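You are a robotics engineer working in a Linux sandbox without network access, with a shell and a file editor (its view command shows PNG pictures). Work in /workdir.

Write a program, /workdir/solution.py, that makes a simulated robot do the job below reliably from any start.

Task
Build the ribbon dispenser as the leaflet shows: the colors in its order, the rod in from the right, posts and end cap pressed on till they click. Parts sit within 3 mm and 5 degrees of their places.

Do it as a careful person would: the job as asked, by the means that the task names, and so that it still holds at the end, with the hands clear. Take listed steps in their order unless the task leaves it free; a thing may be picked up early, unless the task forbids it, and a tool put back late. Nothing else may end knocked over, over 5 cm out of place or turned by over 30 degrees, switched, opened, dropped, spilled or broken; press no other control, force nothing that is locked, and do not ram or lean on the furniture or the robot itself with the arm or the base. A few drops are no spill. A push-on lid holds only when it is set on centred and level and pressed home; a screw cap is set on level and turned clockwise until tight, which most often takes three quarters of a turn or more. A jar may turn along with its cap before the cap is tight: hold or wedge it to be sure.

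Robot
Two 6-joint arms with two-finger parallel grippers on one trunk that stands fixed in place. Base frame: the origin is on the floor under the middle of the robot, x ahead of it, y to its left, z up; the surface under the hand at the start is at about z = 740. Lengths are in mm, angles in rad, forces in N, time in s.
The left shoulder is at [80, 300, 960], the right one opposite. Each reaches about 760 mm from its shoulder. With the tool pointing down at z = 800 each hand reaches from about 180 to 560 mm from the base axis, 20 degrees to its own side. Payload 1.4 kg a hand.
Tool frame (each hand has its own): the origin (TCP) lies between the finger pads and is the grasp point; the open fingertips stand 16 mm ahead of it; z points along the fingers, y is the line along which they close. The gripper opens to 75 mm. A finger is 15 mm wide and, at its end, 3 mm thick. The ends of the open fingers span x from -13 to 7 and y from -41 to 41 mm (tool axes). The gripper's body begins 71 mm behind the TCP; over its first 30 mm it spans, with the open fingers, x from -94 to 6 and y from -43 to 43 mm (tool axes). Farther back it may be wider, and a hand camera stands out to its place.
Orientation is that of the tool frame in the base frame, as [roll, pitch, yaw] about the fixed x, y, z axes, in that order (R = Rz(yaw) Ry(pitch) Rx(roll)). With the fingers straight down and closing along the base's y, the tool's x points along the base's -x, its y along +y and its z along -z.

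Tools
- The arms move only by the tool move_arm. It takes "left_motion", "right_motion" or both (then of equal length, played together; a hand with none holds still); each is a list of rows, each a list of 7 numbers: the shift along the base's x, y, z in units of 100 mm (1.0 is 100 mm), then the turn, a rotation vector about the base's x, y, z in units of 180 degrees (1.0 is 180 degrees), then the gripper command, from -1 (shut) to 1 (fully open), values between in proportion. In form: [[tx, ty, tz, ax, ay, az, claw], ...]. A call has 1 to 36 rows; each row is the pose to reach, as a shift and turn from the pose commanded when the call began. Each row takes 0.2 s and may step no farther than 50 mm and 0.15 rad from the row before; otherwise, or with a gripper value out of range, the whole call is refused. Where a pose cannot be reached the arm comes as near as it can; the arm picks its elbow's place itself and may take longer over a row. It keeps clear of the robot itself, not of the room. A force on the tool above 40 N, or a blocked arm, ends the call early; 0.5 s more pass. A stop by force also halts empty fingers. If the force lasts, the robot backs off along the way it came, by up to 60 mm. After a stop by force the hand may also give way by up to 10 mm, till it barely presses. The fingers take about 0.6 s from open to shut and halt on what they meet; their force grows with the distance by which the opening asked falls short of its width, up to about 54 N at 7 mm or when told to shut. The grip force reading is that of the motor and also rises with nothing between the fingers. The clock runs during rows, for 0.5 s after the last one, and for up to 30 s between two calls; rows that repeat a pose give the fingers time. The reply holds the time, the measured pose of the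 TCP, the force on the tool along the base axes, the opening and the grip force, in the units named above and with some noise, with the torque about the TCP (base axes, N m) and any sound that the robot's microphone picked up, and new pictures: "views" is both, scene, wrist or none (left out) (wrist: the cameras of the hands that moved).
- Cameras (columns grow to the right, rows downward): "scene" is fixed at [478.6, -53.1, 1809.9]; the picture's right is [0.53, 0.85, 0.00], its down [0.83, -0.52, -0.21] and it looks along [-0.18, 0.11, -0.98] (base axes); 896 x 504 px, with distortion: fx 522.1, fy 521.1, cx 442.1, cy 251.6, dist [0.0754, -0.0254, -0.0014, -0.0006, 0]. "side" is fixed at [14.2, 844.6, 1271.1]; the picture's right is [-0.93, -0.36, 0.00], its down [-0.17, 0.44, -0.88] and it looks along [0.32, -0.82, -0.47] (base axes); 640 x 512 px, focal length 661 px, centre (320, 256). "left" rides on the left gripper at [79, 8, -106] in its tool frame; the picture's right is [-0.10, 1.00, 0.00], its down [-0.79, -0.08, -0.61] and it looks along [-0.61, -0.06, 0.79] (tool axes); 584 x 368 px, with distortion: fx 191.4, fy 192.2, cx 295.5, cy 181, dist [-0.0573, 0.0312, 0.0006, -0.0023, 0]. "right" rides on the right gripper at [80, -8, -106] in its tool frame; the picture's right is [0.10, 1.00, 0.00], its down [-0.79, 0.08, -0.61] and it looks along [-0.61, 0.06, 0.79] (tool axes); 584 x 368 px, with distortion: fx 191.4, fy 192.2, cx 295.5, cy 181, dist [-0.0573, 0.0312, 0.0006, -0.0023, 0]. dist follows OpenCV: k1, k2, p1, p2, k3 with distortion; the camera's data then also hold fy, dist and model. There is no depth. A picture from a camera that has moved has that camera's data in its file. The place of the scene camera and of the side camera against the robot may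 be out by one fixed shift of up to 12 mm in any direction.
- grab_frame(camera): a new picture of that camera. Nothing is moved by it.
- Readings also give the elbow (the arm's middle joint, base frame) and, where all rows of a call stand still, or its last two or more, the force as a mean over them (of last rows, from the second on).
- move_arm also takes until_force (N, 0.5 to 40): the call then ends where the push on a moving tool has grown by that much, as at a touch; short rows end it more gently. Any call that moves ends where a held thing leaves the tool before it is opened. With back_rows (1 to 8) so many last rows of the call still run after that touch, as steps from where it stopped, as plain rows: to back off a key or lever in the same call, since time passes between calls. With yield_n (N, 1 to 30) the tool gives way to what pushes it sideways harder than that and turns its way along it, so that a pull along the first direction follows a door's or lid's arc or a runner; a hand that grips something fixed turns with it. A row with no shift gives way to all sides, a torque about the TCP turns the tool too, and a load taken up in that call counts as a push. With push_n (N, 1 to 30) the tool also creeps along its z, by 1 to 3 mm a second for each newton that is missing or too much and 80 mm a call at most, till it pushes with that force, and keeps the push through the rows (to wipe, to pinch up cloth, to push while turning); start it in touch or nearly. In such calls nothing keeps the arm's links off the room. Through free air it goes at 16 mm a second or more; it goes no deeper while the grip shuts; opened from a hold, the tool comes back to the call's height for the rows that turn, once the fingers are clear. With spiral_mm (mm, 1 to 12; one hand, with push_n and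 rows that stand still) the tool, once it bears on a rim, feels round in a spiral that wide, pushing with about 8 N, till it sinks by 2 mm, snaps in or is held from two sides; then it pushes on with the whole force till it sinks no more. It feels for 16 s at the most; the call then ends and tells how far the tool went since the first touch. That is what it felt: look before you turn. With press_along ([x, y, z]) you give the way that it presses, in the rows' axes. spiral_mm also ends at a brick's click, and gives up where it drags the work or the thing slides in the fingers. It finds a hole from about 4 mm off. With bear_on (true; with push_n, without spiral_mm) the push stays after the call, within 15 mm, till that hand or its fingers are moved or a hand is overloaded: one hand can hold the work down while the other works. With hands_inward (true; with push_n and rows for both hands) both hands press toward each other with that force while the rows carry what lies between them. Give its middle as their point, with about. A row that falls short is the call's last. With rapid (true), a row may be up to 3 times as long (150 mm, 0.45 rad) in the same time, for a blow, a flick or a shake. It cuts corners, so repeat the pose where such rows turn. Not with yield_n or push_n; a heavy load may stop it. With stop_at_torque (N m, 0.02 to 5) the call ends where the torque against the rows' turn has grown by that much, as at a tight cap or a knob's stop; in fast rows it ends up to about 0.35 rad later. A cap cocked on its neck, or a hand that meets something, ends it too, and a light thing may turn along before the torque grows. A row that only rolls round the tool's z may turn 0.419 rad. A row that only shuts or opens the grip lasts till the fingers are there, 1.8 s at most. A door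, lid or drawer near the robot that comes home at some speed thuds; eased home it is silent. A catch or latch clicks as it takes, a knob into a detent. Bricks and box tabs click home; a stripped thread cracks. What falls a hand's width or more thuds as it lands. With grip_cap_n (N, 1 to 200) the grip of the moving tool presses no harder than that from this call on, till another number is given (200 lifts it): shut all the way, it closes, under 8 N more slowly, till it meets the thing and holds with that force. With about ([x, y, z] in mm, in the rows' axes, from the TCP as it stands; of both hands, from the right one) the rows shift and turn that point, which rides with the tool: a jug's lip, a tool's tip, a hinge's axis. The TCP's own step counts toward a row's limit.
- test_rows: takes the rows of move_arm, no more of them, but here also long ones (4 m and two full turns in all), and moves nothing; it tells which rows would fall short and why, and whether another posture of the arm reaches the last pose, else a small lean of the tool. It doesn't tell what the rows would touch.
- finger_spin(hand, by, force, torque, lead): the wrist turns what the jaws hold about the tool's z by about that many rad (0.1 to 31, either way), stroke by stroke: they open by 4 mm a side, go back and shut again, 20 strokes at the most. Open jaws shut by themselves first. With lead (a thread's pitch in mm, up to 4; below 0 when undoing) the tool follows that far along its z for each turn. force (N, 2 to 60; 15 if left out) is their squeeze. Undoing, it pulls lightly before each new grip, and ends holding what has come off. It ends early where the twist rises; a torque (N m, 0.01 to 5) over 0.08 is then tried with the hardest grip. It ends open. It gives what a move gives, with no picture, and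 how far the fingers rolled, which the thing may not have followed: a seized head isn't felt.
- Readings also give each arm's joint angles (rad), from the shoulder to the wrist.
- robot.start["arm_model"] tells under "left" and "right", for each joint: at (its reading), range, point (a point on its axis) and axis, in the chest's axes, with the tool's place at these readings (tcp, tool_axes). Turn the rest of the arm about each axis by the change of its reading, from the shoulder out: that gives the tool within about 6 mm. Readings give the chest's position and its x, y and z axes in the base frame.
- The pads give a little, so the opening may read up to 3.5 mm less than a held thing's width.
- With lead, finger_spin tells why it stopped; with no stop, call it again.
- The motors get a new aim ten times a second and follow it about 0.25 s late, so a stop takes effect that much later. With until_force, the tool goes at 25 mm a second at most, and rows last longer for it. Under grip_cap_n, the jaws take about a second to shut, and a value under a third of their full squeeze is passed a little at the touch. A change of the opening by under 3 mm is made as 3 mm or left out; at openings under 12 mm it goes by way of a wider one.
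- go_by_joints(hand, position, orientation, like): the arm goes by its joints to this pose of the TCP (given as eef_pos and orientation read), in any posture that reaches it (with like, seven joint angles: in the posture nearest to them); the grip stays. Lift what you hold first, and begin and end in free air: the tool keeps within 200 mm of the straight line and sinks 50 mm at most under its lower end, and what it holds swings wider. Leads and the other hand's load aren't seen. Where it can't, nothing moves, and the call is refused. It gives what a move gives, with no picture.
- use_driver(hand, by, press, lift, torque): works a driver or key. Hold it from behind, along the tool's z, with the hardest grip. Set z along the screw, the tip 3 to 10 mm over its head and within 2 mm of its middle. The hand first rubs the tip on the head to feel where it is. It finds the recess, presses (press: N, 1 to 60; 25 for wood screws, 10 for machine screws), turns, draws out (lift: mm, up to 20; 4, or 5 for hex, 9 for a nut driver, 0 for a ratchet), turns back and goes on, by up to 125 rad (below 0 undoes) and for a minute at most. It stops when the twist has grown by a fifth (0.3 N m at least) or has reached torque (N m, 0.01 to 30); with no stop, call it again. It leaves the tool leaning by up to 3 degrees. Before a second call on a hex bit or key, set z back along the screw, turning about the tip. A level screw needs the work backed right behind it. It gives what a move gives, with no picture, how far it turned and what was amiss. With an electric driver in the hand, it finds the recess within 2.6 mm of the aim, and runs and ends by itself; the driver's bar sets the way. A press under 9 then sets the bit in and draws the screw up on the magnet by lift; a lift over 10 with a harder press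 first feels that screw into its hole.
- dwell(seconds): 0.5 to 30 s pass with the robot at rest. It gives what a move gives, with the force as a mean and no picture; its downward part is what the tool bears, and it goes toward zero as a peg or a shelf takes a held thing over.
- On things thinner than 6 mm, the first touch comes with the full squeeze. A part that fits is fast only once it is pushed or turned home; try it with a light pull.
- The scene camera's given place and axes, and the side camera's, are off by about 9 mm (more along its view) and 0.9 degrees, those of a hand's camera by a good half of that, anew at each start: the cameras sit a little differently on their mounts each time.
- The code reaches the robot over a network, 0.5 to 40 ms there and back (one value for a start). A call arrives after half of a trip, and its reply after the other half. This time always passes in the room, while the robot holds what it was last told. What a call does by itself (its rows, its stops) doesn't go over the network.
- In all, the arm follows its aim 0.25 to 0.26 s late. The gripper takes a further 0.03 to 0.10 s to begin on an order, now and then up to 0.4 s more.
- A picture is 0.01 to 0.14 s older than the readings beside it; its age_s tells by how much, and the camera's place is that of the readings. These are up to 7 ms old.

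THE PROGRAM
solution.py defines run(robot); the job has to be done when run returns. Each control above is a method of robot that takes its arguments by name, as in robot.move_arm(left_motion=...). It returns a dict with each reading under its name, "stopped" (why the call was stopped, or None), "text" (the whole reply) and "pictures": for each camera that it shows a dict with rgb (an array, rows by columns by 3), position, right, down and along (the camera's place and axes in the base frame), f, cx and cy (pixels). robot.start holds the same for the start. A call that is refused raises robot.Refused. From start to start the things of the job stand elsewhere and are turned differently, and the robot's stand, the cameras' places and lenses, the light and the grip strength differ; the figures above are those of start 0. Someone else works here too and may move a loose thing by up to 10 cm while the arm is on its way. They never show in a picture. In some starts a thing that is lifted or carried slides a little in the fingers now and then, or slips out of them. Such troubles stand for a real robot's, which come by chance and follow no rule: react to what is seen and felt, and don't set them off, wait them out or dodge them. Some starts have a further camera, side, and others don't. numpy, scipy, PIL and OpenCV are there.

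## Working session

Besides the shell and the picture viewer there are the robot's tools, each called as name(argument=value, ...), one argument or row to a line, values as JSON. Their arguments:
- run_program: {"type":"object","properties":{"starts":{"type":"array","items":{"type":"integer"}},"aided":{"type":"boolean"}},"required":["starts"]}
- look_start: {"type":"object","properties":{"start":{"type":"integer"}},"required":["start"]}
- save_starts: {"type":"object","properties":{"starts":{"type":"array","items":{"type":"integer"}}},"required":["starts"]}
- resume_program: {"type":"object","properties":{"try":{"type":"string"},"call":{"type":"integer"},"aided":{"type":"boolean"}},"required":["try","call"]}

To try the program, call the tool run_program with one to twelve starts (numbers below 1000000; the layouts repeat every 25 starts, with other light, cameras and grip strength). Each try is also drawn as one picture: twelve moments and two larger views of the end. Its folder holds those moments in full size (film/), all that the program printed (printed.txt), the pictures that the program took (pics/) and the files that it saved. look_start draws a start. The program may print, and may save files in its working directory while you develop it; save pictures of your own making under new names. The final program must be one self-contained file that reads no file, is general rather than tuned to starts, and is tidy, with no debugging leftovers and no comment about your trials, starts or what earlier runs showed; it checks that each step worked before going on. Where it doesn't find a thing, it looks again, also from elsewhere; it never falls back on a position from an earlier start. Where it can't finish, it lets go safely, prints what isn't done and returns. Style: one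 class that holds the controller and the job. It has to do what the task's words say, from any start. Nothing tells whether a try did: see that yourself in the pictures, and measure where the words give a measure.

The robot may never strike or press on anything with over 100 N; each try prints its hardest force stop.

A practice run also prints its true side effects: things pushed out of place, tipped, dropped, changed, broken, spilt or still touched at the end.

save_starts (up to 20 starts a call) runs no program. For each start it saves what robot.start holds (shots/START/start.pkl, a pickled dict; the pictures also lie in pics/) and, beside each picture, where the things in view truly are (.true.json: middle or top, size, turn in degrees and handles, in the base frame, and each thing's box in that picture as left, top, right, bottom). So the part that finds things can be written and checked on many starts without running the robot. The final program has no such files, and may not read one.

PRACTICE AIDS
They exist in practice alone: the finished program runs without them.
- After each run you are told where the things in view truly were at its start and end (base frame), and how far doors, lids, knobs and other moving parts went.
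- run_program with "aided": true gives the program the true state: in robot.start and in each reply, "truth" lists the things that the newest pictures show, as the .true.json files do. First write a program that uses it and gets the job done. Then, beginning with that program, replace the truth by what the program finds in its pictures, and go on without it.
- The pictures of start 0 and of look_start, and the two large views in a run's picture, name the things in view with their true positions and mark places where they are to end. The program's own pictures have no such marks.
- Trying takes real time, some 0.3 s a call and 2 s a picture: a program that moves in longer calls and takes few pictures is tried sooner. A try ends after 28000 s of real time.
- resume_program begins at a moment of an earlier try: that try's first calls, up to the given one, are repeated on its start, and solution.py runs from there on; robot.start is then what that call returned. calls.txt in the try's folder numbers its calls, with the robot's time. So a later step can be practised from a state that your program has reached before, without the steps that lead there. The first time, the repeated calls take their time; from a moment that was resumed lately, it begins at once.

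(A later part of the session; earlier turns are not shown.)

```bash
cd /workdir && ls && wc -l src/*.py xlib.py && cat runs/008_start23/log.txt | head -120
```

```text
armfit.py
armfit2.py
ba.py
crop.py
dev.py
devv.py
e1.py
e2.py
explib.py
geofit.py
kin.py
mk.sh
mont.py
pics
runs
shots
solution.py
src
start0
t1.py
t2.py
t3.py
t4.py
t5.py
t6.py
t7.py
t8.py
t9.py
tmp
x1.py
x2.py
x3.py
xlib.py
zoom.py
   87 src/a_geo.py
   55 src/b_arm.py
  171 src/b_shapes.py
  189 src/c_view.py
  190 src/d_belief.py
  116 src/e_control.py
   44 xlib.py
  852 total
  see 1 home base:0.9 rb:0.9 sb:0.9 d0:0.7 d1:0.9 d2:0.8 d3:0.9 d4:0.9 yellow:0.8 purple:0.7 pink:0.8 green:0.8 rod:0.8
  see 2 home base:0.8 rb:0.8 sb:0.9 green:0.7 rod:0.9 bar:1.0 cap:1.0 p0:0.2 p1:0.1
  see 3 cal base:0.9 rb:0.8 sb:0.9 green:0.7 rod:0.7
  see 4 cal base:0.9 sb:0.9 d0:0.0 d3:0.5 d4:0.7 yellow:0.5 purple:0.7 pink:0.8 green:0.7
  see 5 cal base:0.9 rb:0.9 sb:0.9 green:0.7
  see 6 cal base:0.9 rb:0.8 rod:0.6 bar:0.7 cap:0.9 p0:0.4 p1:0.5
0 300 [(200, 800, True), (240, 750, True), (280, None, False), (300, None, False), (320, None, False), (340, None, False), (360, None, False), (400, None, False)]
0 100 [(200, 750, True), (240, 750, True), (280, None, False), (300, None, False), (320, None, False), (340, None, False), (360, None, False), (400, None, False)]
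0 0 [(200, 750, True), (240, 750, True), (280, None, False), (300, None, False), (320, None, False), (340, None, False), (360, None, False), (400, None, False)]
30 300 [(200, 800, True), (240, 800, True), (280, 800, True), (300, 800, True), (320, None, False), (340, None, False), (360, None, False), (400, None, False)]
30 100 [(200, 800, True), (240, 800, True), (280, 800, True), (300, 800, True), (320, None, False), (340, None, False), (360, None, False), (400, None, False)]
30 0 [(200, 800, True), (240, 800, True), (280, 800, True), (300, 800, True), (320, None, False), (340, None, False), (360, None, False), (400, None, False)]
every row is in reach
  see 7 b base:0.9 rb:0.8 rod:0.7 bar:0.8 cap:1.0 p0:0.2 p1:0.5
turn 9.548853417802585
  see 8 b base:0.1 rb:0.8 sb:0.8 green:0.6 rod:0.7
at [ 0.04 -0.06 -1.37  0.16 -0.01 -0.11]
  see 9 b base:0.0 rb:0.8 sb:0.8 rod:0.6
width 0.0 36.2
  see 10 b base:0.1 rb:0.8 sb:0.7 rod:0.5
(array([-0.6 ,  0.71,  1.64,  0.62,  0.06, -0.53]), np.float64(0.9181540372946061))
turned [-3.33  9.83 -0.73 -1.96 -0.35 -0.18] [ 0.6   2.4   1.    0.02 -0.06 -0.01] 0.0
  see 11 t base:0.0 rb:0.9 sb:0.8
[-12.29   3.4    0.37   0.3    2.11   0.53]
  see 12 t base:0.1 rb:0.9 sb:0.9 green:0.7 rod:0.8
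[-35.63   1.46   0.     0.     0.     0.99]
  see 13 d base:0.1 sb:0.9 d0:0.7 d1:0.9 d2:0.8 d3:0.9 d4:0.9 yellow:0.7 purple:0.8 pink:0.8 green:0.7
at [ 0.41 -0.25  0.55 -0.05  0.47  0.09]
  see 14 d base:0.1 sb:0.9 d0:0.7 d1:0.8 d2:0.9 d3:0.8 d4:0.8 yellow:0.7 purple:0.8 pink:0.8 green:0.7
width 5.3 51.1
  see 15 held base:0.1 sb:0.8 d0:0.8 d1:0.8 d2:0.9 d3:0.9 d4:0.7 yellow:0.7 purple:0.7 pink:0.8 green:0.5
in hand [   0.14    1.56   21.69 -119.37  119.58   15.22]
  see 16 held base:0.1 rb:0.9 sb:0.9 d4:0.7 green:0.5 rod:0.7
  see 17 obs base:0.1 rb:0.9 sb:0.7 d4:0.7 yellow:0.3 purple:0.2 pink:0.2 green:0.4
[-0.32  2.02 26.96  0.6  -0.29  0.04] [3.2  3.1  0.57 0.01 0.   0.04]
  see 18 held base:0.1 rb:0.9 sb:0.8 d4:0.8 green:0.8
[-0.38 -2.63  2.88 -0.07  0.11 -0.22]
  see 19 obs base:0.1 rb:0.9 sb:0.8 d4:0.4 yellow:0.3 purple:0.3 pink:0.3 green:0.3
[-0.37 -2.66  2.91 -0.06  0.11 -0.22] [3.16 3.1  0.56 0.01 0.   0.04]
(0, 0) [ 0.68 -0.16  4.13] [ 1.15  0.83 -0.21] [ 1.19  0.87 -0.51] [ 0.33 -0.38  0.01] [-1.   0.9  4.3]
  see 20 in base:0.1 d4:0.2
    [ 1.19  0.87 -0.51]
  see 21 out base:0.1 d4:0.8
(0, 0) [1.27 1.65 6.74] [-0.04  0.58  0.15] [-0.13  0.81 -0.35] [ 0.1   0.02 -0.02] [-1.1  0.4  8.9]
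  see 22 in base:0.1 d4:0.2
    [-0.13  0.81 -0.35]
  see 23 out base:0.1 d4:0.8
(1, 0) [0.51 0.92 4.38] [ 1.26  0.67 -0.01] [ 1.54  0.48 -0.42] [ 0.37 -0.07  0.16] [-1.  -0.2  4.5]
  see 24 in base:0.1 d4:0.2
    [ 1.54  0.48 -0.42]
  see 25 out base:0.1 d4:0.8
(-1, 0) [-1.26 -0.32  1.5 ] [-1.35 -0.26 -0.36] [-1.41 -0.23 -0.83] [0.04 0.01 0.06] [-1.   0.3  4.9]
  see 26 in base:0.1 d4:0.3
    [-1.41 -0.23 -0.83]
  see 27 out base:0.1 d4:0.8
(0, 1) [0.26 1.36 4.49] [-1.1  -0.59  0.13] [-1.13 -0.36 -0.37] [-0.16  0.09 -0.12] [-1.9  0.2  4.3]
  see 28 in base:0.1 d4:0.2
    [-1.13 -0.36 -0.37]
  see 29 out base:0.1 d4:0.8
(0, -1) [-0.96 -1.01  1.95] [-0.42 -0.9   0.16] [-0.3  -0.83 -0.19] [0.06 0.02 0.01] [-1.5  0.8  6. ]
  see 30 in base:0.1 d4:0.2
    [-0.3  -0.83 -0.19]
  see 31 out base:0.1 d4:0.8
(2, 0) [ 1.7  -1.8   3.47] [3.17 0.78 0.48] [3.06 1.19 0.08] [ 0.28 -0.2  -0.03] [-1.1  1.   5.1]
  see 32 in base:0.1 d4:0.3
    [3.06 1.19 0.08]
  see 33 out base:0.1 d4:0.8
(-2, 0) [-2.25  0.7   6.13] [-2.39  0.32  0.35] [-1.97  0.34 -0.03] [ 0.15 -0.22 -0.1 ] [-2.1  1.   5.5]
  see 34 in base:0.1 d4:0.3
    [-1.97  0.34 -0.03]
  see 35 out base:0.1 d4:0.8
(0, 2) [1.59 3.32 6.19] [0.96 1.76 0.57] [0.96 1.95 0.06] [-0.13 -0.13  0.  ] [-0.9  0.8  6.2]
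  see 36 in base:0.1 d4:0.3
    [0.96 1.95 0.06]
  see 37 out base:0.1 d4:0.7
(0, -2) [ 0.07 -2.12  4.38] [ 0.38 -2.83  0.73] [-0.04 -2.52  0.24] [-0.04 -0.04 -0.12] [-1.8  0.8  8.1]
  see 38 in base:0.1 d4:0.4
    [-0.08 -2.42  0.54]
  see 39 out base:0.1 d4:0.8
(3, 0) [2.56 1.44 4.12] [2.62 0.18 0.67] [2.76 0.13 0.26] [ 0.14  0.1  -0.03] [-0.9  0.4  4.8]
  see 40 in base:0.1 d4:0.3
    [2.76 0.13 0.26]
  see 41 out base:0.1 d4:0.7
(0, 3) [0.57 4.42 4.95] [0.34 2.92 1.12] [0.23 2.96 0.72] [-0.25 -0.03  0.03] [-0.9  0.4  6.1]
  see 42 in base:0.1 d4:0.3
    [0.23 2.96 0.72]
  see 43 out base:0.1 d4:0.7
(0, 0) [ 0.86 -2.35  3.49] [ 0.84 -0.63  0.94] [ 0.88 -0.51  0.58] [ 0.04 -0.17 -0.17] [-1.4  0.   7.2]
  see 44 in base:0.1 d4:0.3
    [ 0.88 -0.51  0.58]
  see 45 out base:0.1 d4:0.8
(0, 0) [-0.07  0.23  4.35] [-0.5  -0.86  1.01] [-0.38 -0.83  0.74] [-0.02  0.02  0.18] [-1.6 -0.6  7.3]
  see 46 in base:0.1 d4:0.4
    [-0.38 -0.83  0.74]
  see 47 out base:0.1 d4:0.8
time_s: 152.5
left_eef_pos: [414.1, 70.4, 820.5]
left_orientation: [-3.088, 0.274, 3.1]
left_contact_force: [-1.8, 0.3, 10.8]
left_mean force: [-1.2, 0.75, 7.92]
left_torque: [0.09, -0.2, 0.03]
left_grip_width: 5.3
left_grip_force: 50.6
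left_joint angles: [0.56, 0.607, 0.0, 1.669, 0.6, 1.658, 0.499]
left_elbow: [204.8, 209.1, 1177.1]
right_eef_pos: [367.8, -11.8, 789.4]
right_orientation: [3.114, 0.616, -1.819]
right_contact_force: [1.0, 0.5, -0.4]
right_mean force: [0.03, -0.01, 0.41]
right_torque: [0.0, -0.01, 0.01]
right_grip_width: 75.0
right_grip_force: 0.0
right_joint angles: [0.656, 0.538, 0.0, 2.018, 0.096, 1.182, -0.578]
right_elbow: [183.0, -204.9, 1186.9]
left joints allow a turn about the tool's z of: [0.698, -1.571]
the left tool went since the first touch: [1.0, -0.3, -0.4]
chest position: [-0.4, 0.1, 960.0]
chest axes: [[1.0, 0.0, 0.0002], [0.0, 1.0, 0.0], [-0.0002, 0.0, 1.0]]
[ 2.56  3.33 -0.71]
  see 48 in base:0.1 d4:0.3
```

```bash
cd /workdir && cat src/a_geo.py src/b_arm.py src/b_shapes.py
```

```text
import itertools

import cv2
import numpy as np
from scipy.spatial import ConvexHull
from scipy.spatial.transform import Rotation

DEG = np.pi / 180
EX, EY, EZ = np.eye(3)
TABLE = 740.0


# ---------------------------------------------------------------- rigid motions

def unit(v):
    v = np.asarray(v, float)
    return v / np.maximum(np.linalg.norm(v, axis=-1, keepdims=True), 1e-12)


def rot(v):
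    """The rotation matrix of a rotation vector."""
    return cv2.Rodrigues(np.asarray(v, float))[0]


def rotvec(R):
    return Rotation.from_matrix(R).as_rotvec()


def frame(p=(0, 0, 0), R=None):
    M = np.eye(4)
    M[:3, 3] = p
    if R is not None:
        M[:3, :3] = R
    return M


def flat(p, yaw):
    return frame(p, rot(EZ * yaw))


def inv(M):
    return frame(-M[:3, :3].T @ M[:3, 3], M[:3, :3].T)


def apply(M, P):
    return np.asarray(P, float) @ M[:3, :3].T + M[:3, 3]


def nudge(d):
    """The motion of six numbers: a shift and a rotation vector."""
    return frame(d[:3], rot(d[3:]))


def gap(A, B):
    """The six numbers that lead from frame A to frame B, in A's axes."""
    D = inv(A) @ B
    return np.r_[D[:3, 3], rotvec(D[:3, :3])]


def adjoint(M):
    """Takes a small motion in the axes of frame M to the same motion about the origin."""
    A = np.zeros((6, 6))
    A[:3, :3] = A[3:, 3:] = M[:3, :3]
    A[:3, 3:] = np.cross(M[:3, 3], M[:3, :3].T).T
    return A


def shifted(M, d):
    return frame(M[:3, 3] + d, M[:3, :3])


def yaw_of(M):
    return np.arctan2(M[1, 0], M[0, 0])


def wrap(a):
    return (a + np.pi) % (2 * np.pi) - np.pi


def squared(R):
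    u, _, v = np.linalg.svd(R)
    return u @ v


def sigma(shift, turn):
    """Standard deviations of a pose from millimetres and degrees."""
    return np.r_[np.broadcast_to(shift, 3), np.broadcast_to(turn, 3) * DEG].astype(float)


# ---------------------------------------------------------------- the arms

UPPER_ARM, FOREARM, WRIST = 264.0, (245.0, 60.0), 74.0
TOOL_FROM_WRIST = np.array([44.0, 0.0, 166.3])
TOOL_AHEAD = np.array([[0, 0, 1.0], [0, 1, 0], [-1, 0, 0]])
TOOL_DOWN = np.diag([-1.0, 1, -1])
JOINT_LOW = np.array([-2.58, -1.535, 0.035, -1.535, -1.535, -2.059])
JOINT_HIGH = np.array([2.58, 2.059, 3.054, 1.535, 1.535, 2.059])


def chain(side, q):
    """The tool's frame, and each joint's point and axis. q is as `joints` gives it; side is 1 (left) or -1."""
    R, p = rot(EZ * q[0]), np.array([60.0, 300.0 * side, 960.0])
    points, axes = [p], [EZ]
    links = ((20, 0, 0), (0, 0, UPPER_ARM), (FOREARM[0], 0, FOREARM[1]), (WRIST, 0, 0), (0, 0, 0))
    for link, axis, angle in zip(links, (EY, EY, EY, EZ, EX), (q[1], q[2] - np.pi / 2, q[3], q[4], q[5])):
        p = p + R @ link
        points.append(p)
        axes.append(R @ axis)
        R = R @ rot(axis * angle)
    R = R @ TOOL_AHEAD
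    return frame(p + R @ TOOL_FROM_WRIST, R), np.array(points), np.array(axes)


def joints(side, M):
    """Joint angles for a tool frame (elbow up), and the room left to the nearest limit; below 0 it is out of reach."""
    w = M[:3, 3] - M[:3, :3] @ TOOL_FROM_WRIST - (60.0, 300.0 * side, 960.0)
    swing = np.arctan2(w[1], w[0])
    R = rot(-EZ * swing) @ M[:3, :3] @ TOOL_AHEAD.T
    pitch, bend, roll = np.arctan2(-R[2, 0], R[0, 0]), np.arcsin(np.clip(R[1, 0], -1, 1)), np.arctan2(-R[1, 2], R[1, 1])
    out, up = np.hypot(w[0], w[1]) - 20 - WRIST * np.cos(pitch), w[2] + WRIST * np.sin(pitch)
    span, fore = np.hypot(out, up), np.hypot(*FOREARM)
    fold = np.arccos(np.clip((span ** 2 - UPPER_ARM ** 2 - fore ** 2) / (2 * UPPER_ARM * fore), -1, 1))
    shoulder = np.arctan2(out, up) - np.arctan2(fore * np.sin(fold), UPPER_ARM + fore * np.cos(fold))
    elbow = fold + np.arctan2(FOREARM[1], FOREARM[0])
    q = np.array([swing, shoulder, elbow, pitch - shoulder - elbow + np.pi / 2, bend, roll])
    stretch = fold - 0.3 if fold > 0 else -0.3 - (span - UPPER_ARM - fore) / 100
    return q, min((q - JOINT_LOW).min(), (JOINT_HIGH - q).min(), stretch)


def gravity_torques(side, q):
    """The torque of the arm's own weight on each joint, in N m."""
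    M, p, axes = chain(side, q)
    middles = np.array([(p[1] + p[2]) / 2, (p[2] + p[3]) / 2, p[3], apply(M, (-44, 0, -110))])
    masses = np.array([1.2, 1.0, 0.4, 1.0]) * (np.arange(6)[:, None] <= (1, 2, 2, 5))
    lever = np.einsum("jk,jkc->jc", masses, middles - p[:, None])
    return 0.00981 * (lever[:, 0] * axes[:, 1] - lever[:, 1] * axes[:, 0])


def hand_axes(yaw, lean=0.0, toward=None):
    """Fingers down with the camera looking toward `yaw`, then leaning by `lean` toward the bearing `toward`."""
    toward = yaw if toward is None else toward
    return rot(lean * np.array([np.sin(toward), -np.cos(toward), 0])) @ rot(EZ * yaw) @ TOOL_DOWN


# ---------------------------------------------------------------- the look of things

# Per material: log brightness, log red/green and log blue/green against the table, and their spreads.
MATERIALS = {
    "table": (0.00, 0.00, 0.00, 0.15, 0.015),
    "felt": (-0.50, -0.20, -0.05, 0.15, 0.025),
    "wood": (-0.24, 0.19, -0.25, 0.15, 0.035),
    "holder": (-0.62, 0.16, -0.23, 0.30, 0.06),
    "slot": (-1.37, 0.27, -0.34, 0.30, 0.10),
    "white": (0.13, -0.01, 0.03, 0.13, 0.025),
    "card": (0.00, 0.01, -0.03, 0.15, 0.035),
    "pink": (-0.42, 0.49, 0.24, 0.18, 0.05),
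    "green": (-0.41, -0.55, -0.24, 0.18, 0.08),
    "yellow": (-0.13, 0.18, -0.88, 0.15, 0.10),
    "purple": (-0.78, 0.27, 0.61, 0.18, 0.06),
    "walnut": (-1.05, 0.21, -0.14, 0.22, 0.06),
    "brass": (-0.47, 0.13, -0.68, 0.35, 0.22),
    "steel": (-0.12, -0.03, 0.02, 0.35, 0.04),
    "bore": (-1.30, 0.05, -0.05, 0.55, 0.20),
    "hand": (-0.95, -0.01, 0.03, 0.25, 0.05),
    "unknown": (0.00, 0.00, 0.00, 99.0, 99.0),
}
MATERIAL = {name: i for i, name in enumerate(MATERIALS)}
TINT = np.array([m[:3] for m in MATERIALS.values()])
TINT_SPREAD = np.array([(m[3], m[4], m[4]) for m in MATERIALS.values()])
TO_TINT = np.array([[0, 1, 0], [1, -1, 0], [0, -1, 1]], float)


class Solid:
    """A convex piece of a thing; `trust` weighs its edges in a fit."""

    def __init__(self, points, material, trust=1.0):
        points = np.asarray(points, float)
        hull = ConvexHull(points)
        _, first, face = np.unique(np.round(hull.equations, 4) + 0.0, axis=0, return_index=True, return_inverse=True)
        face = face.ravel()
        self.normals, self.offsets = hull.equations[first, :3], -hull.equations[first, 3]
        edges = [(s[(k + 1) % 3], s[(k + 2) % 3], face[i], face[j])
                 for i, s in enumerate(hull.simplices) for k, j in enumerate(hull.neighbors[i])
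                 if i < j and face[i] != face[j]]
        a, b, self.face_a, self.face_b = np.array(edges).T
        self.ends = np.stack([points[a], points[b]], 1)
        self.sharp = np.sum(self.normals[self.face_a] * self.normals[self.face_b], 1) < 0.8
        self.points = points[hull.vertices]
        self.middle = (points.min(0) + points.max(0)) / 2
        self.radius = np.linalg.norm(points - self.middle, axis=1).max()
        self.material, self.trust = MATERIAL[material], trust


def box(x, y, z, material, trust=1.0):
    return Solid(list(itertools.product(x, y, z)), material, trust)


def about(middle, size):
    return middle - size / 2, middle + size / 2


def lathe(profile, material, at=(0, 0, 0), axis=2, trust=1.0, sides=24):
    """A turned piece from (place along the axis, radius) pairs."""
    a = (np.arange(sides) + 0.5) * 2 * np.pi / sides
    grow = 2 / (1 + np.cos(np.pi / sides))
    rings = np.concatenate([np.c_[grow * r * np.cos(a), grow * r * np.sin(a), np.full(sides, z)] for z, r in profile])
    return Solid(np.roll(rings, axis + 1, 1) + at, material, trust)


def prism(x, outline, material, trust=1.0):
    return Solid([(u, y, z) for u in x for y, z in outline], material, trust)


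# The base: x runs to the dispenser's right, y to its back, z up from the table.
BASE_HALF, BASE_TOP = (108.0, 68.0), 26.0
SLOT_X, SLOT_Y, SLOT_FLOOR = 42.0 * np.arange(-2, 3), 20.0, 14.0
BAY_X = (SLOT_X[1:] + SLOT_X[:-1]) / 2
PEG_X, PEG_Y, PEG_TOP = (-84.0, 84.0), -48.0, 36.0
AXLE_Z = 55.5
# Parts have their middle as origin. The axis of a divider, spool, rod or cap is its x, that of a post its z.
DIVIDER_HALF, DIVIDER_HOLE = (3.0, 35.0, 31.0), 10.5
SPOOL_R, SPOOL_HALF = 28.0, 15.0
ROD_HALF, ROD_R, HEAD_R, HEAD_FROM = 105.0, 3.0, 11.0, 89.0
CAP_HALF, CAP_R = 11.0, 11.0
POST_HALF, POST_R, POST_SHOULDER = 15.0, 8.0, 4.0
BAR_HALF = (98.0, 9.0, 4.5)
BOARD_HALF, BOARD_TOP = (130.0, 110.0), 8.0
RACK_X, RACK_Y = 46.0 * np.arange(-2, 3), -55.0
NEST_X, NEST_Y, NEST_Z = 64.0 * np.arange(-1.5, 2), 61.3, 36.0
ROD_REST, BAR_REST, CAP_REST = (0.0, 71.3, 24.0), (0.0, 5.3, 20.5), (75.0, -70.4, 19.0)
STUD_X, STUD_Y = (-80.0, -10.0), -70.0
# A finger from its tip back: the tool's z, the span in x, and its faces' distances from the pad's plane.
FINGER = ((15.5, -1.5, 4.3, 0, 2.6), (10, -6.5, 5.5, 0, 3.4), (-5, -20, 5.6, 0, 6.1), (-18, -31, 6.2, 0.6, 8.6),
          (-32, -44, 6.2, 1.2, 15), (-45, -60, 6.2, 1.3, 20.4), (-56, -100, 6.2, 1.3, 26), (-70, -100, 6.2, 1.3, 28))


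def base_shape():
    solids = [box(about(0, 2 * BASE_HALF[0]), about(0, 2 * BASE_HALF[1]), (0, BASE_TOP), "wood")]
    solids += [box(about(x, 6.8), about(SLOT_Y, 71.0), (BASE_TOP - 1, BASE_TOP + 0.05), "slot") for x in SLOT_X]
    wedge = ((11, BASE_TOP), (23, BASE_TOP), (23, BASE_TOP + 8.5))
    solids += [prism(about(x, 35.0), [(SLOT_Y + s * y, z) for y, z in wedge], "wood", 0.0) for x in BAY_X for s in (-1, 1)]
    solids += [lathe([(BASE_TOP, 2.8), (PEG_TOP - 1, 2.8), (PEG_TOP, 1.8)], "brass", (x, PEG_Y, 0), sides=12) for x in PEG_X]
    return solids


def divider_shape():
    t, w, h = DIVIDER_HALF
    corner = [(s * (w - 12 + 12 * np.cos(a)), h - 12 + 12 * np.sin(a)) for s in (-1, 1) for a in np.linspace(0, np.pi / 2, 5)]
    return [prism((-t, t), corner + [(-w, -h), (w, -h)], "white"),
            lathe([(-t - 0.05, 4.8), (t + 0.05, 4.8)], "bore", (0, 0, DIVIDER_HOLE), 0, 0.5, 12)]


def spool_shape(colour):
    w = SPOOL_HALF
    return [lathe([(-w + 1.6, SPOOL_R - 1.4), (w - 1.6, SPOOL_R - 1.4)], colour, axis=0, sides=36),
            lathe([(-w, SPOOL_R), (-w + 1.6, SPOOL_R)], "card", axis=0, sides=36),
            lathe([(w - 1.6, SPOOL_R), (w, SPOOL_R)], "card", axis=0, sides=36),
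            lathe([(-w - 0.05, 7.2), (w + 0.05, 7.2)], "bore", axis=0)]


def rod_shape():
    return [lathe([(-ROD_HALF, 0.9), (-ROD_HALF + 6, ROD_R), (HEAD_FROM, ROD_R)], "steel", axis=0),
            lathe([(HEAD_FROM, HEAD_R), (ROD_HALF, HEAD_R)], "steel", axis=0)]


def cap_shape():
    return [lathe([(-CAP_HALF, 8.1), (-CAP_HALF + 3.8, CAP_R), (CAP_HALF, CAP_R)], "walnut", axis=0),
            lathe([(0, 4.3), (CAP_HALF + 0.05, 4.3)], "bore", axis=0, trust=0.3)]


def post_shape():
    return [lathe([(-POST_HALF, POST_R), (POST_SHOULDER, POST_R)], "brass"),
            lathe([(POST_SHOULDER, 3.0), (POST_HALF - 4, 3.0), (POST_HALF, 1.2)], "brass", sides=12),
            lathe([(-POST_HALF - 0.05, 4.3), (0, 4.3)], "bore", trust=0.3, sides=12)]


def bar_shape():
    x, y, z = BAR_HALF
    return [box((-x, x), (-y, y), (-z, z), "walnut")] + [
        lathe([(-z - 0.05, 3.5), (z + 0.05, 3.5)], "bore", (u, 0, 0), trust=0.5, sides=12) for u in PEG_X]


def plate():
    return box(about(0, 2 * BOARD_HALF[0]), about(0, 2 * BOARD_HALF[1]), (0, BOARD_TOP), "felt")


def spool_board_shape():
    solids = [plate()]
    solids += [box(about(x + s * 6.6, 6.0), about(RACK_Y, 70.0), (BOARD_TOP, 20), "holder", 0.5) for x in RACK_X for s in (-1, 1)]
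    solids += [box(about(x, 36.0), about(NEST_Y + s * 18.0, 9.0), (BOARD_TOP, 17), "holder", 0.0) for x in NEST_X for s in (-1, 1)]
    return solids


def rod_board_shape():
    solids = [plate()]
    solids += [box(about(x, 10.0), about(BAR_REST[1], 40.0), (BOARD_TOP, 16), "holder", 0.5) for x in (-60, 60)]
    for x in (-70, 50):
        solids.append(box(about(x, 10.0), about(ROD_REST[1], 40.0), (BOARD_TOP, 20), "holder", 0.5))
        solids += [box(about(x, 10.0), about(ROD_REST[1] + s * 7.8, 8.8), (20, 25), "holder", 0.5) for s in (-1, 1)]
    solids += [box(about(CAP_REST[0], 30.0), about(STUD_Y + s * 12.0, 6.0), (BOARD_TOP, 12), "holder", 0.5) for s in (-1, 1)]
    solids += [lathe([(BOARD_TOP, 2.3), (16, 2.3)], "holder", (x, STUD_Y, 0), trust=0.5, sides=12) for x in STUD_X]
    return solids


def finger_shape(side):
    """A finger in the tool's axes, its pad at y = 0 and its back toward `side`."""
    return [Solid([(x, side * y, level[0]) for level in pair for x in level[1:3] for y in level[3:]], "hand", float(pair[1][0] > -50))
            for pair in zip(FINGER, FINGER[1:])]


def palm_shape():
    return [box((-94, 6), (-48, 48), (-101, -60), "hand", 0.0),
            lathe([(-200, 32.0), (-101, 32.0)], "hand", (-44, 0, 0), trust=0.0, sides=12)]
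```

```bash
cd /workdir && cat src/c_view.py src/d_belief.py
```

```text
# ---------------------------------------------------------------- pictures

class Picture:
    """One picture with its lens. `pose` is the camera's frame as the robot gave it."""

    def __init__(self, data):
        self.rgb = np.asarray(data["rgb"], np.float32)
        self.focal = np.array([data["f"], data.get("fy", data["f"])], float)
        self.centre = np.array([data["cx"], data["cy"]], float) - 0.5
        self.lens = np.array(data.get("dist", np.zeros(5)), float)
        self.size = np.array(self.rgb.shape[1::-1])
        self.pose = frame(data["position"], squared(np.array([data["right"], data["down"], data["along"]]).T))
        corners = self.rays(np.array([(0, 0), (1, 0), (0, 1), (1, 1)]) * self.size)
        self.field = (corners[:, :2] / corners[:, 2:]).max(0), (corners[:, :2] / corners[:, 2:]).min(0)

    def bend(self, xy):
        k1, k2, p1, p2, k3 = self.lens
        x, y = xy[..., 0], xy[..., 1]
        r = x * x + y * y
        g = 1 + r * (k1 + r * (k2 + r * k3))
        return np.stack([x * g + 2 * p1 * x * y + p2 * (r + 2 * x * x), y * g + p1 * (r + 2 * y * y) + 2 * p2 * x * y], -1)

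    def pixels(self, Q):
        """Pixels of points in the camera's frame; those out of its field are held near its rim."""
        xy = Q[..., :2] / np.maximum(Q[..., 2:], 1e-3)
        return self.bend(np.clip(xy, 1.25 * self.field[1], 1.25 * self.field[0])) * self.focal + self.centre

    def rays(self, uv):
        """Unit rays through pixels, in the camera's frame."""
        aim = (np.asarray(uv, float) - self.centre) / self.focal
        xy = aim.copy()
        for _ in range(12):
            xy += 0.7 * (aim - self.bend(xy))
        return unit(np.concatenate([xy, np.ones_like(xy[..., :1])], -1))

    def inside(self, uv, margin=2):
        return np.all((uv >= margin) & (uv <= self.size - 1 - margin), -1)

    def read(self, uv, image=None):
        """Colours at an array (n, m, 2) of pixels."""
        return cv2.remap(self.rgb if image is None else image, uv.astype(np.float32), None, cv2.INTER_LINEAR,
                         borderMode=cv2.BORDER_REPLICATE)


class Body:
    """A thing, a hand or a camera. `local` is its frame in that of its parent."""

    def __init__(self, name, solids=(), local=None, parent=None):
        self.name, self.solids, self.parent = name, list(solids), parent
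        self.local = np.eye(4) if local is None else local
        self.state = None

    @property
    def pose(self):
        return self.local if self.parent is None else self.parent.pose @ self.local

    @property
    def place(self):
        return self.pose[:3, 3]

    def line(self):
        """The body and those that it rides on."""
        return [self] + ([] if self.parent is None else self.parent.line())

    def twists(self):
        """How each of the body's own unknowns moves it, as columns of twists about the origin."""
        return adjoint(self.pose)

    def correct(self, d):
        self.local = self.local @ nudge(d)


def cast(bodies, eye, rays):
    """What rays from one point meet first: distance, index of the body, material and the face's upward part."""
    with np.errstate(divide="ignore"):
        depth = np.where(rays[:, 2] < 0, (TABLE - eye[2]) / rays[:, 2], np.inf)
    owner = np.full(len(rays), -1)
    material = np.where(np.isfinite(depth), MATERIAL["table"], MATERIAL["unknown"])
    upward = np.ones(len(rays))
    for index, body in enumerate(bodies):
        M = body.pose
        start, local = M[:3, :3].T @ (eye - M[:3, 3]), rays @ M[:3, :3]
        for solid in body.solids:
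            to = solid.middle - start
            spare = to @ to - solid.radius ** 2
            near = np.flatnonzero(local @ to > np.sqrt(spare)) if spare > 0 else np.arange(len(rays))
            room = solid.offsets - solid.normals @ start
            front = np.flatnonzero(room < 0)
            if not len(near) or not len(front):
                continue
            slope = local[near] @ solid.normals.T
            enter = room[front] / np.minimum(slope[:, front], -1e-9)
            face, t = enter.argmax(1), enter.max(1)
            hit = (t < depth[near]) & np.all(slope * t[:, None] <= room + 1e-4, 1)
            where = near[hit]
            depth[where], owner[where], material[where] = t[hit], index, solid.material
            upward[where] = solid.normals[front[face[hit]]] @ M[2, :3]
    return depth, owner, material, upward


def expected_tint(material, upward):
    """Mean and spread of the colour of faces; those that look sideways get less light."""
    tint, spread = TINT[material].copy(), TINT_SPREAD[material].copy()
    aside = np.clip(1 - upward, 0, 1.2)
    tint[:, 0] -= 0.5 * aside ** 1.3
    spread = np.hypot(spread, aside[:, None] * (0.2, 0.03, 0.04))
    return tint, spread


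class Edges:
    """Points on the edges of bodies as a camera should see them, with the change of colour across each."""

    def __init__(self, picture, eye, bodies, scene, spacing=3.0):
        self.picture = picture
        to_eye = inv(eye)
        found = [self.outline(k, j, solid, to_eye @ body.pose, spacing)
                 for k, body in enumerate(bodies) for j, solid in enumerate(body.solids) if solid.trust > 0]
        self.body, self.piece, self.point, self.trust, self.pixel, self.normal, seen = (
            np.concatenate(part) for part in zip(*found))
        far = np.linalg.norm(seen, axis=1)
        sides = [picture.rays(self.pixel + s * 1.3 * self.normal) for s in (-1, 1)]
        rays = np.concatenate([unit(seen)] + sides) @ eye[:3, :3].T
        depth, owner, material, upward = (a.reshape(3, -1) for a in cast(scene, eye[:3, 3], rays))
        (tint_a, spread_a), (tint_b, spread_b) = (expected_tint(material[s], upward[s]) for s in (1, 2))
        step, variance = tint_b - tint_a, spread_a ** 2 + spread_b ** 2 + 0.015 ** 2
        self.contrast = np.sqrt(np.sum(step ** 2 / variance, 1))
        self.filter = (step / variance) @ TO_TINT / np.maximum(self.contrast, 1e-3)[:, None] ** 2
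        own = np.array([scene.index(b) for b in bodies])[self.body]
        self.outward = (owner[1] == own).astype(float) - (owner[2] == own)
        clear = np.all((owner[1:] == own) | (depth[1:] > far - 3 - 0.03 * far), 0)
        known = np.all(material[1:] != MATERIAL["unknown"], 0)
        self.keep((depth[0] > far - 0.6) & clear & known & np.any(owner[1:] == own, 0) & (self.contrast > 1.3))

    def outline(self, k, j, solid, M, spacing):
        """Evenly spaced points on the outline and the creases of one solid, whose frame in the camera is M."""
        front = solid.normals @ inv(M)[:3, 3] > solid.offsets
        a, b = front[solid.face_a], front[solid.face_b]
        ends = solid.ends[(a != b) | (a & b & solid.sharp)]
        cuts = np.ceil(np.linalg.norm(ends[:, 1] - ends[:, 0], axis=1) / 8).astype(int)
        edge = np.repeat(np.arange(len(ends)), cuts)
        step = (ends[edge, 1] - ends[edge, 0]) / cuts[edge, None]
        begin = ends[edge, 0] + step * (np.arange(len(edge)) - (np.cumsum(cuts) - cuts)[edge])[:, None]
        near, far = (self.picture.pixels(apply(M, P)) for P in (begin, begin + step))
        length = np.linalg.norm(far - near, axis=1) * (self.picture.inside(near) | self.picture.inside(far))
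        total = np.cumsum(length)
        marks = np.arange(spacing / 2, total[-1] if len(total) else 0, spacing)
        at = np.searchsorted(total, marks)
        point = begin[at] + step[at] * (1 - (total[at] - marks) / length[at])[:, None]
        seen = apply(M, point)
        pixel = self.picture.pixels(seen)
        along = unit(self.picture.pixels(apply(M, point + 0.02 * step[at])) - pixel)
        good = self.picture.inside(pixel, 4) & (seen[:, 2] > 15)
        n = good.sum()
        return (np.full(n, k), np.full(n, j), point[good], np.full(n, solid.trust), pixel[good],
                along[good] @ np.array([[0, 1.0], [-1, 0]]), seen[good])

    def keep(self, which):
        for name, value in list(vars(self).items()):
            if isinstance(value, np.ndarray):
                setattr(self, name, value[which])

    def search(self, reach, count=4):
        """The best steps of the right colour within `reach` pixels of each point: their offsets and worth."""
        self.offset, self.worth = np.zeros((2, len(self.pixel), count))
        if not len(self.pixel):
            return
        s = np.arange(-np.ceil(reach) - 2, np.ceil(reach) + 2.1, 0.5)
        line = self.pixel[:, None] + s[None, :, None] * self.normal[:, None]
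        along = self.normal[:, None, ::-1] * (1, -1)
        colour = sum(self.picture.read(line + t * along) for t in (-1, 0, 1)) / 3 + 6
        logs = np.einsum("nsc,nc->ns", np.log(colour), self.filter)
        wide = logs[:, 6:] - logs[:, :-6]
        mean = (colour[:, 6:] + colour[:, :-6]) / 2
        before, here, after = (np.einsum("nsc,nc->ns", (colour[:, 4 + i:len(s) - 2 + i] - colour[:, 2 + i:len(s) - 4 + i]) / mean,
                                         self.filter) for i in (-1, 0, 1))
        peak = (here > before) & (here >= after) & (here > 0) & self.picture.inside(line[:, 3:-3], 1)
        strength = np.where(peak, np.clip(np.minimum(wide, 2.5 * here), 0, 1), 0)
        fine = 0.25 * (before - after) / np.minimum(before - 2 * here + after, -1e-9)
        order = np.argsort(-strength * np.exp(-0.5 * (s[3:-3] / (2 * reach)) ** 2), 1)[:, :count]
        self.offset = np.take_along_axis(s[3:-3] + np.clip(fine, -0.25, 0.25), order, 1)
        self.worth = np.clip((np.take_along_axis(strength, order, 1) - 0.1) / 0.45, 0, 1)

    def match(self, moved, width):
        """For points moved along their normals: the offset of the step that suits each best, and how well (0 to 1)."""
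        suit = self.worth * np.exp(-0.5 * ((self.offset - moved[:, None]) / width) ** 2)
        best = suit.argmax(1)[:, None]
        return np.take_along_axis(self.offset, best, 1)[:, 0], np.take_along_axis(suit, best, 1)[:, 0]


# ---------------------------------------------------------------- where things are

class Arm(Body):
    """A hand. Its frame follows from the motors' readings and the arm's faults, which the pictures tell.

    The faults: six joint offsets, six joint sags per N m, the mount's shift and turn, and a rest in the tool's axes.
    """

    USUAL = np.r_[np.array([0, 5, -1, 8, 0, 0, 0, 0.7, 0.4, 8.7, 15, 0]) / 1000, 0, 0, 0, 0, -0.0142, 0, np.zeros(6)]
    REST = sigma(0.35, 0.08)
    SPREAD = np.r_[np.array([6, 9, 9, 48, 22, 28, 0.01, 0.5, 0.8, 3, 3, 0.01]) / 1000, sigma(1.3, (0.15, 0.25, 0.03)), REST]
    BACKLASH = np.array([2.1, 0.3, 0.1, 0.5, 0.5, 0.6]) / 1000

    def __init__(self, name, side):
        super().__init__(name, palm_shape())
        self.side, self.shoulder = side, frame((60.0, 300.0 * side, 960.0))
        self.fingers = [Body("finger", finger_shape(s), parent=self) for s in (-1, 1)]
        self.camera = Body(name, parent=self)
        self.faults, self.slack = self.USUAL.copy(), np.zeros(6)
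        self.q = joints(side, frame((430.0, 320.0 * side, 850.0), TOOL_DOWN))[0]
        self.faults[12:15] = chain(side, self.q)[0][:3, 3] - self.tool(self.q)[:3, 3]
        self.local = self.tool(self.q)
        self.width, self.held = 75.0, None

    def prior(self):
        """The faults' covariance: together they leave the TCP nearly right in the middle of the work space."""
        tie = np.eye(24)
        tie[12:15] -= (adjoint(frame(-self.place)) @ self.twists())[:3]
        tie[12:15, 12:15], tie[12:15, 18:] = np.eye(3), 0
        return tie @ np.diag(self.SPREAD ** 2) @ tie.T

    def bend(self, q):
        """By how much the joints truly differ from the readings q."""
        return self.faults[:6] + self.faults[6:12] * gravity_torques(self.side, q) - self.BACKLASH * self.slack

    def mount(self):
        return self.shoulder @ nudge(self.faults[12:18]) @ inv(self.shoulder)

    def tool(self, q):
        return self.mount() @ chain(self.side, q + self.bend(q))[0] @ nudge(self.faults[18:])

    def readings_for(self, M):
        """The joint readings at which the tool truly is at M, and the room left to their limits."""
        true, room = joints(self.side, inv(self.mount()) @ M @ inv(nudge(self.faults[18:])))
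        q = true - self.bend(true - self.faults[:6])
        return q, min(room + 0.1, (q - JOINT_LOW).min(), (JOINT_HIGH - q).min(), q[2] - 0.5) if room > -0.1 else room

    def twists(self):
        _, points, axes = chain(self.side, self.q + self.bend(self.q))
        turns = adjoint(self.mount()) @ np.vstack([np.cross(points, axes).T, axes.T])
        return np.hstack([turns, turns * gravity_torques(self.side, self.q), adjoint(self.shoulder), adjoint(self.local)])

    def correct(self, d):
        self.faults += d
        self.local = self.tool(self.q)

    def set_width(self, width):
        self.width = width
        for finger, s in zip(self.fingers, (-1, 1)):
            finger.local = frame((0, s * width / 2, 0))


class Belief:
    """An extended Kalman filter over the frames of bodies, fed by the edges that pictures show."""

    def __init__(self):
        self.cov, self.bodies = np.zeros((0, 0)), []
        self.random = np.random.default_rng(0)

    def add(self, body, cov):
        n = len(self.cov)
        body.state = slice(n, n + len(cov))
        self.cov = np.pad(self.cov, (0, len(cov)))
        self.cov[n:, n:] = cov
        self.bodies.append(body)

    def put(self, body, pose, spread, parent=None):
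        """Forget where the body was: it is now at `pose`, within `spread`, and rides on `parent`."""
        if body.state is None:
            self.add(body, np.zeros((6, 6)))
        body.parent, body.local = parent, pose if parent is None else inv(parent.pose) @ pose
        self.cov[body.state], self.cov[:, body.state] = 0, 0
        self.loosen(body, spread)

    def loosen(self, body, spread):
        self.cov[body.state, body.state][-6:, -6:] += np.diag(spread ** 2)

    def moved(self, arm, q):
        """An arm has new readings; the part of its error that no fault explains is partly a new one."""
        keep = np.exp(-np.abs(q - arm.q).sum() / 0.6)
        rest = slice(arm.state.stop - 6, arm.state.stop)
        self.cov[rest] *= keep
        self.cov[:, rest] *= keep
        self.loosen(arm, arm.REST * np.sqrt(1 - keep ** 2))
        arm.faults[18:] *= keep
        arm.slack = np.clip(arm.slack + (q - arm.q) / 0.003, -1, 1)
        arm.q = q
        arm.local = arm.tool(q)

    def motion(self, body, against):
        """How the unknowns move a body against another, in the body's axes."""
        T = np.zeros((6, len(self.cov)))
        for sign, end in ((1, body), (-1, against)):
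            for link in end.line():
                if link.state is not None:
                    T[:, link.state] += sign * link.twists()
        return adjoint(inv(body.pose)) @ T

    def doubt(self, body, against):
        H = self.motion(body, against)
        return np.sqrt(np.diag(H @ self.cov @ H.T))

    def see(self, picture, camera, bodies, scene, least=0.4):
        """Fit bodies to a picture. Gives the share of their edges that was found, or None where too few are in view.

        A fit below `least` is taken back.
        """
        before = [(b, b.local, b.faults.copy() if isinstance(b, Arm) else None) for b in self.bodies]
        total, score, limit = np.zeros(len(self.cov)), None, 30.0
        for _ in range(5):
            edges = Edges(picture, camera.pose, bodies, scene)
            weight = edges.trust * np.minimum(edges.contrast / 4, 1)
            if weight.sum() < 6:
                score = None
                break
            J, H, noise = self.linearise(edges, camera, bodies)
            S, mean = H @ self.cov @ H.T + noise, -H @ total
            reach = min(2 + 2.5 * np.sqrt(np.percentile(np.sum(J @ S * J, 1), 80)), limit)
            edges.search(reach)
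            z, info, pull, score = self.best_fit(edges, J, weight, S, mean, reach, wide=limit == 30.0)
            gain = self.cov @ H.T @ np.linalg.inv(np.eye(len(S)) + info @ S)
            step = gain @ (pull - info @ mean) - total
            total += step
            for body in self.bodies:
                body.correct(step[body.state])
            shift = np.sqrt(np.mean((J @ z) ** 2))
            if shift < 0.7 and reach < 8:
                break
            limit = min(3 + shift / 3, 7.0)
        if score is not None and score >= least:
            self.cov -= gain @ info @ H @ self.cov
            self.cov = (self.cov + self.cov.T) / 2
        else:
            for body, local, faults in before:
                body.local = local
                if faults is not None:
                    body.faults = faults
        return score

    def linearise(self, edges, camera, bodies):
        """Per body seven numbers: its motion against the camera, and how much fatter than its shape it looks.

        J takes them to the edge points' moves, H takes the unknowns to them, and `noise` is what this view adds.
        """
        J, H, noise = np.zeros((len(edges.point), 7 * len(bodies))), [], []
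        for k, body in enumerate(bodies):
            own, M = edges.body == k, inv(camera.pose) @ body.pose
            point, normal = edges.point[own], edges.normal[own]
            seen = apply(M, point)
            slope = np.stack([np.sum((edges.picture.pixels(seen + 0.01 * M[:3, i]) - edges.pixel[own]) * normal, 1) / 0.01
                              for i in range(3)], 1)
            J[own, 7 * k:7 * k + 7] = np.c_[slope, np.cross(point, slope), edges.outward[own]]
            H += [self.motion(body, camera), np.zeros((1, len(self.cov)))]
            blur = 0.08 + 0.15 * np.linalg.norm(M[:3, 3]) / edges.picture.focal[0]
            noise += [blur] * 3 + [blur / max(s.radius for s in body.solids)] * 3 + [0.25]
        return J, np.vstack(H), np.diag(noise) ** 2

    def best_fit(self, edges, J, weight, S, mean, reach, wide):
        """The likeliest motion z of the bodies, with the information that the edges give and the share of them found."""
        firm = np.linalg.inv(S)
        begins, first = [np.zeros(len(S))], reach / 2
        if wide and reach > 5:
            first = max(reach / 5, 1.5)
            draws = self.random.standard_normal((400, len(S))) @ np.linalg.cholesky(S).T
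            few = self.random.permutation(len(J))[:120]
            miss = (edges.offset[few] - (draws @ J[few].T)[..., None]) / first
            merit = (edges.worth[few] * np.exp(-0.5 * miss ** 2)).max(2) @ weight[few]
            begins += list(draws[np.argsort(-merit)[:8]])
        fits = []
        for z in begins:
            for width in np.geomspace(first, 0.8, 7):
                offset, suit = edges.match(J @ z, width)
                firmness = weight * suit / (0.75 * width) ** 2
                info, pull = J.T @ (J * firmness[:, None]), J.T @ (firmness * offset)
                z = np.linalg.solve(info + firm, pull + firm @ mean)
            found = edges.match(J @ z, 1.0)[1] @ weight
            fits.append((found - 0.25 * (z - mean) @ firm @ (z - mean), z, info, pull, found / weight.sum()))
        return max(fits, key=lambda fit: fit[0])[1:]
```

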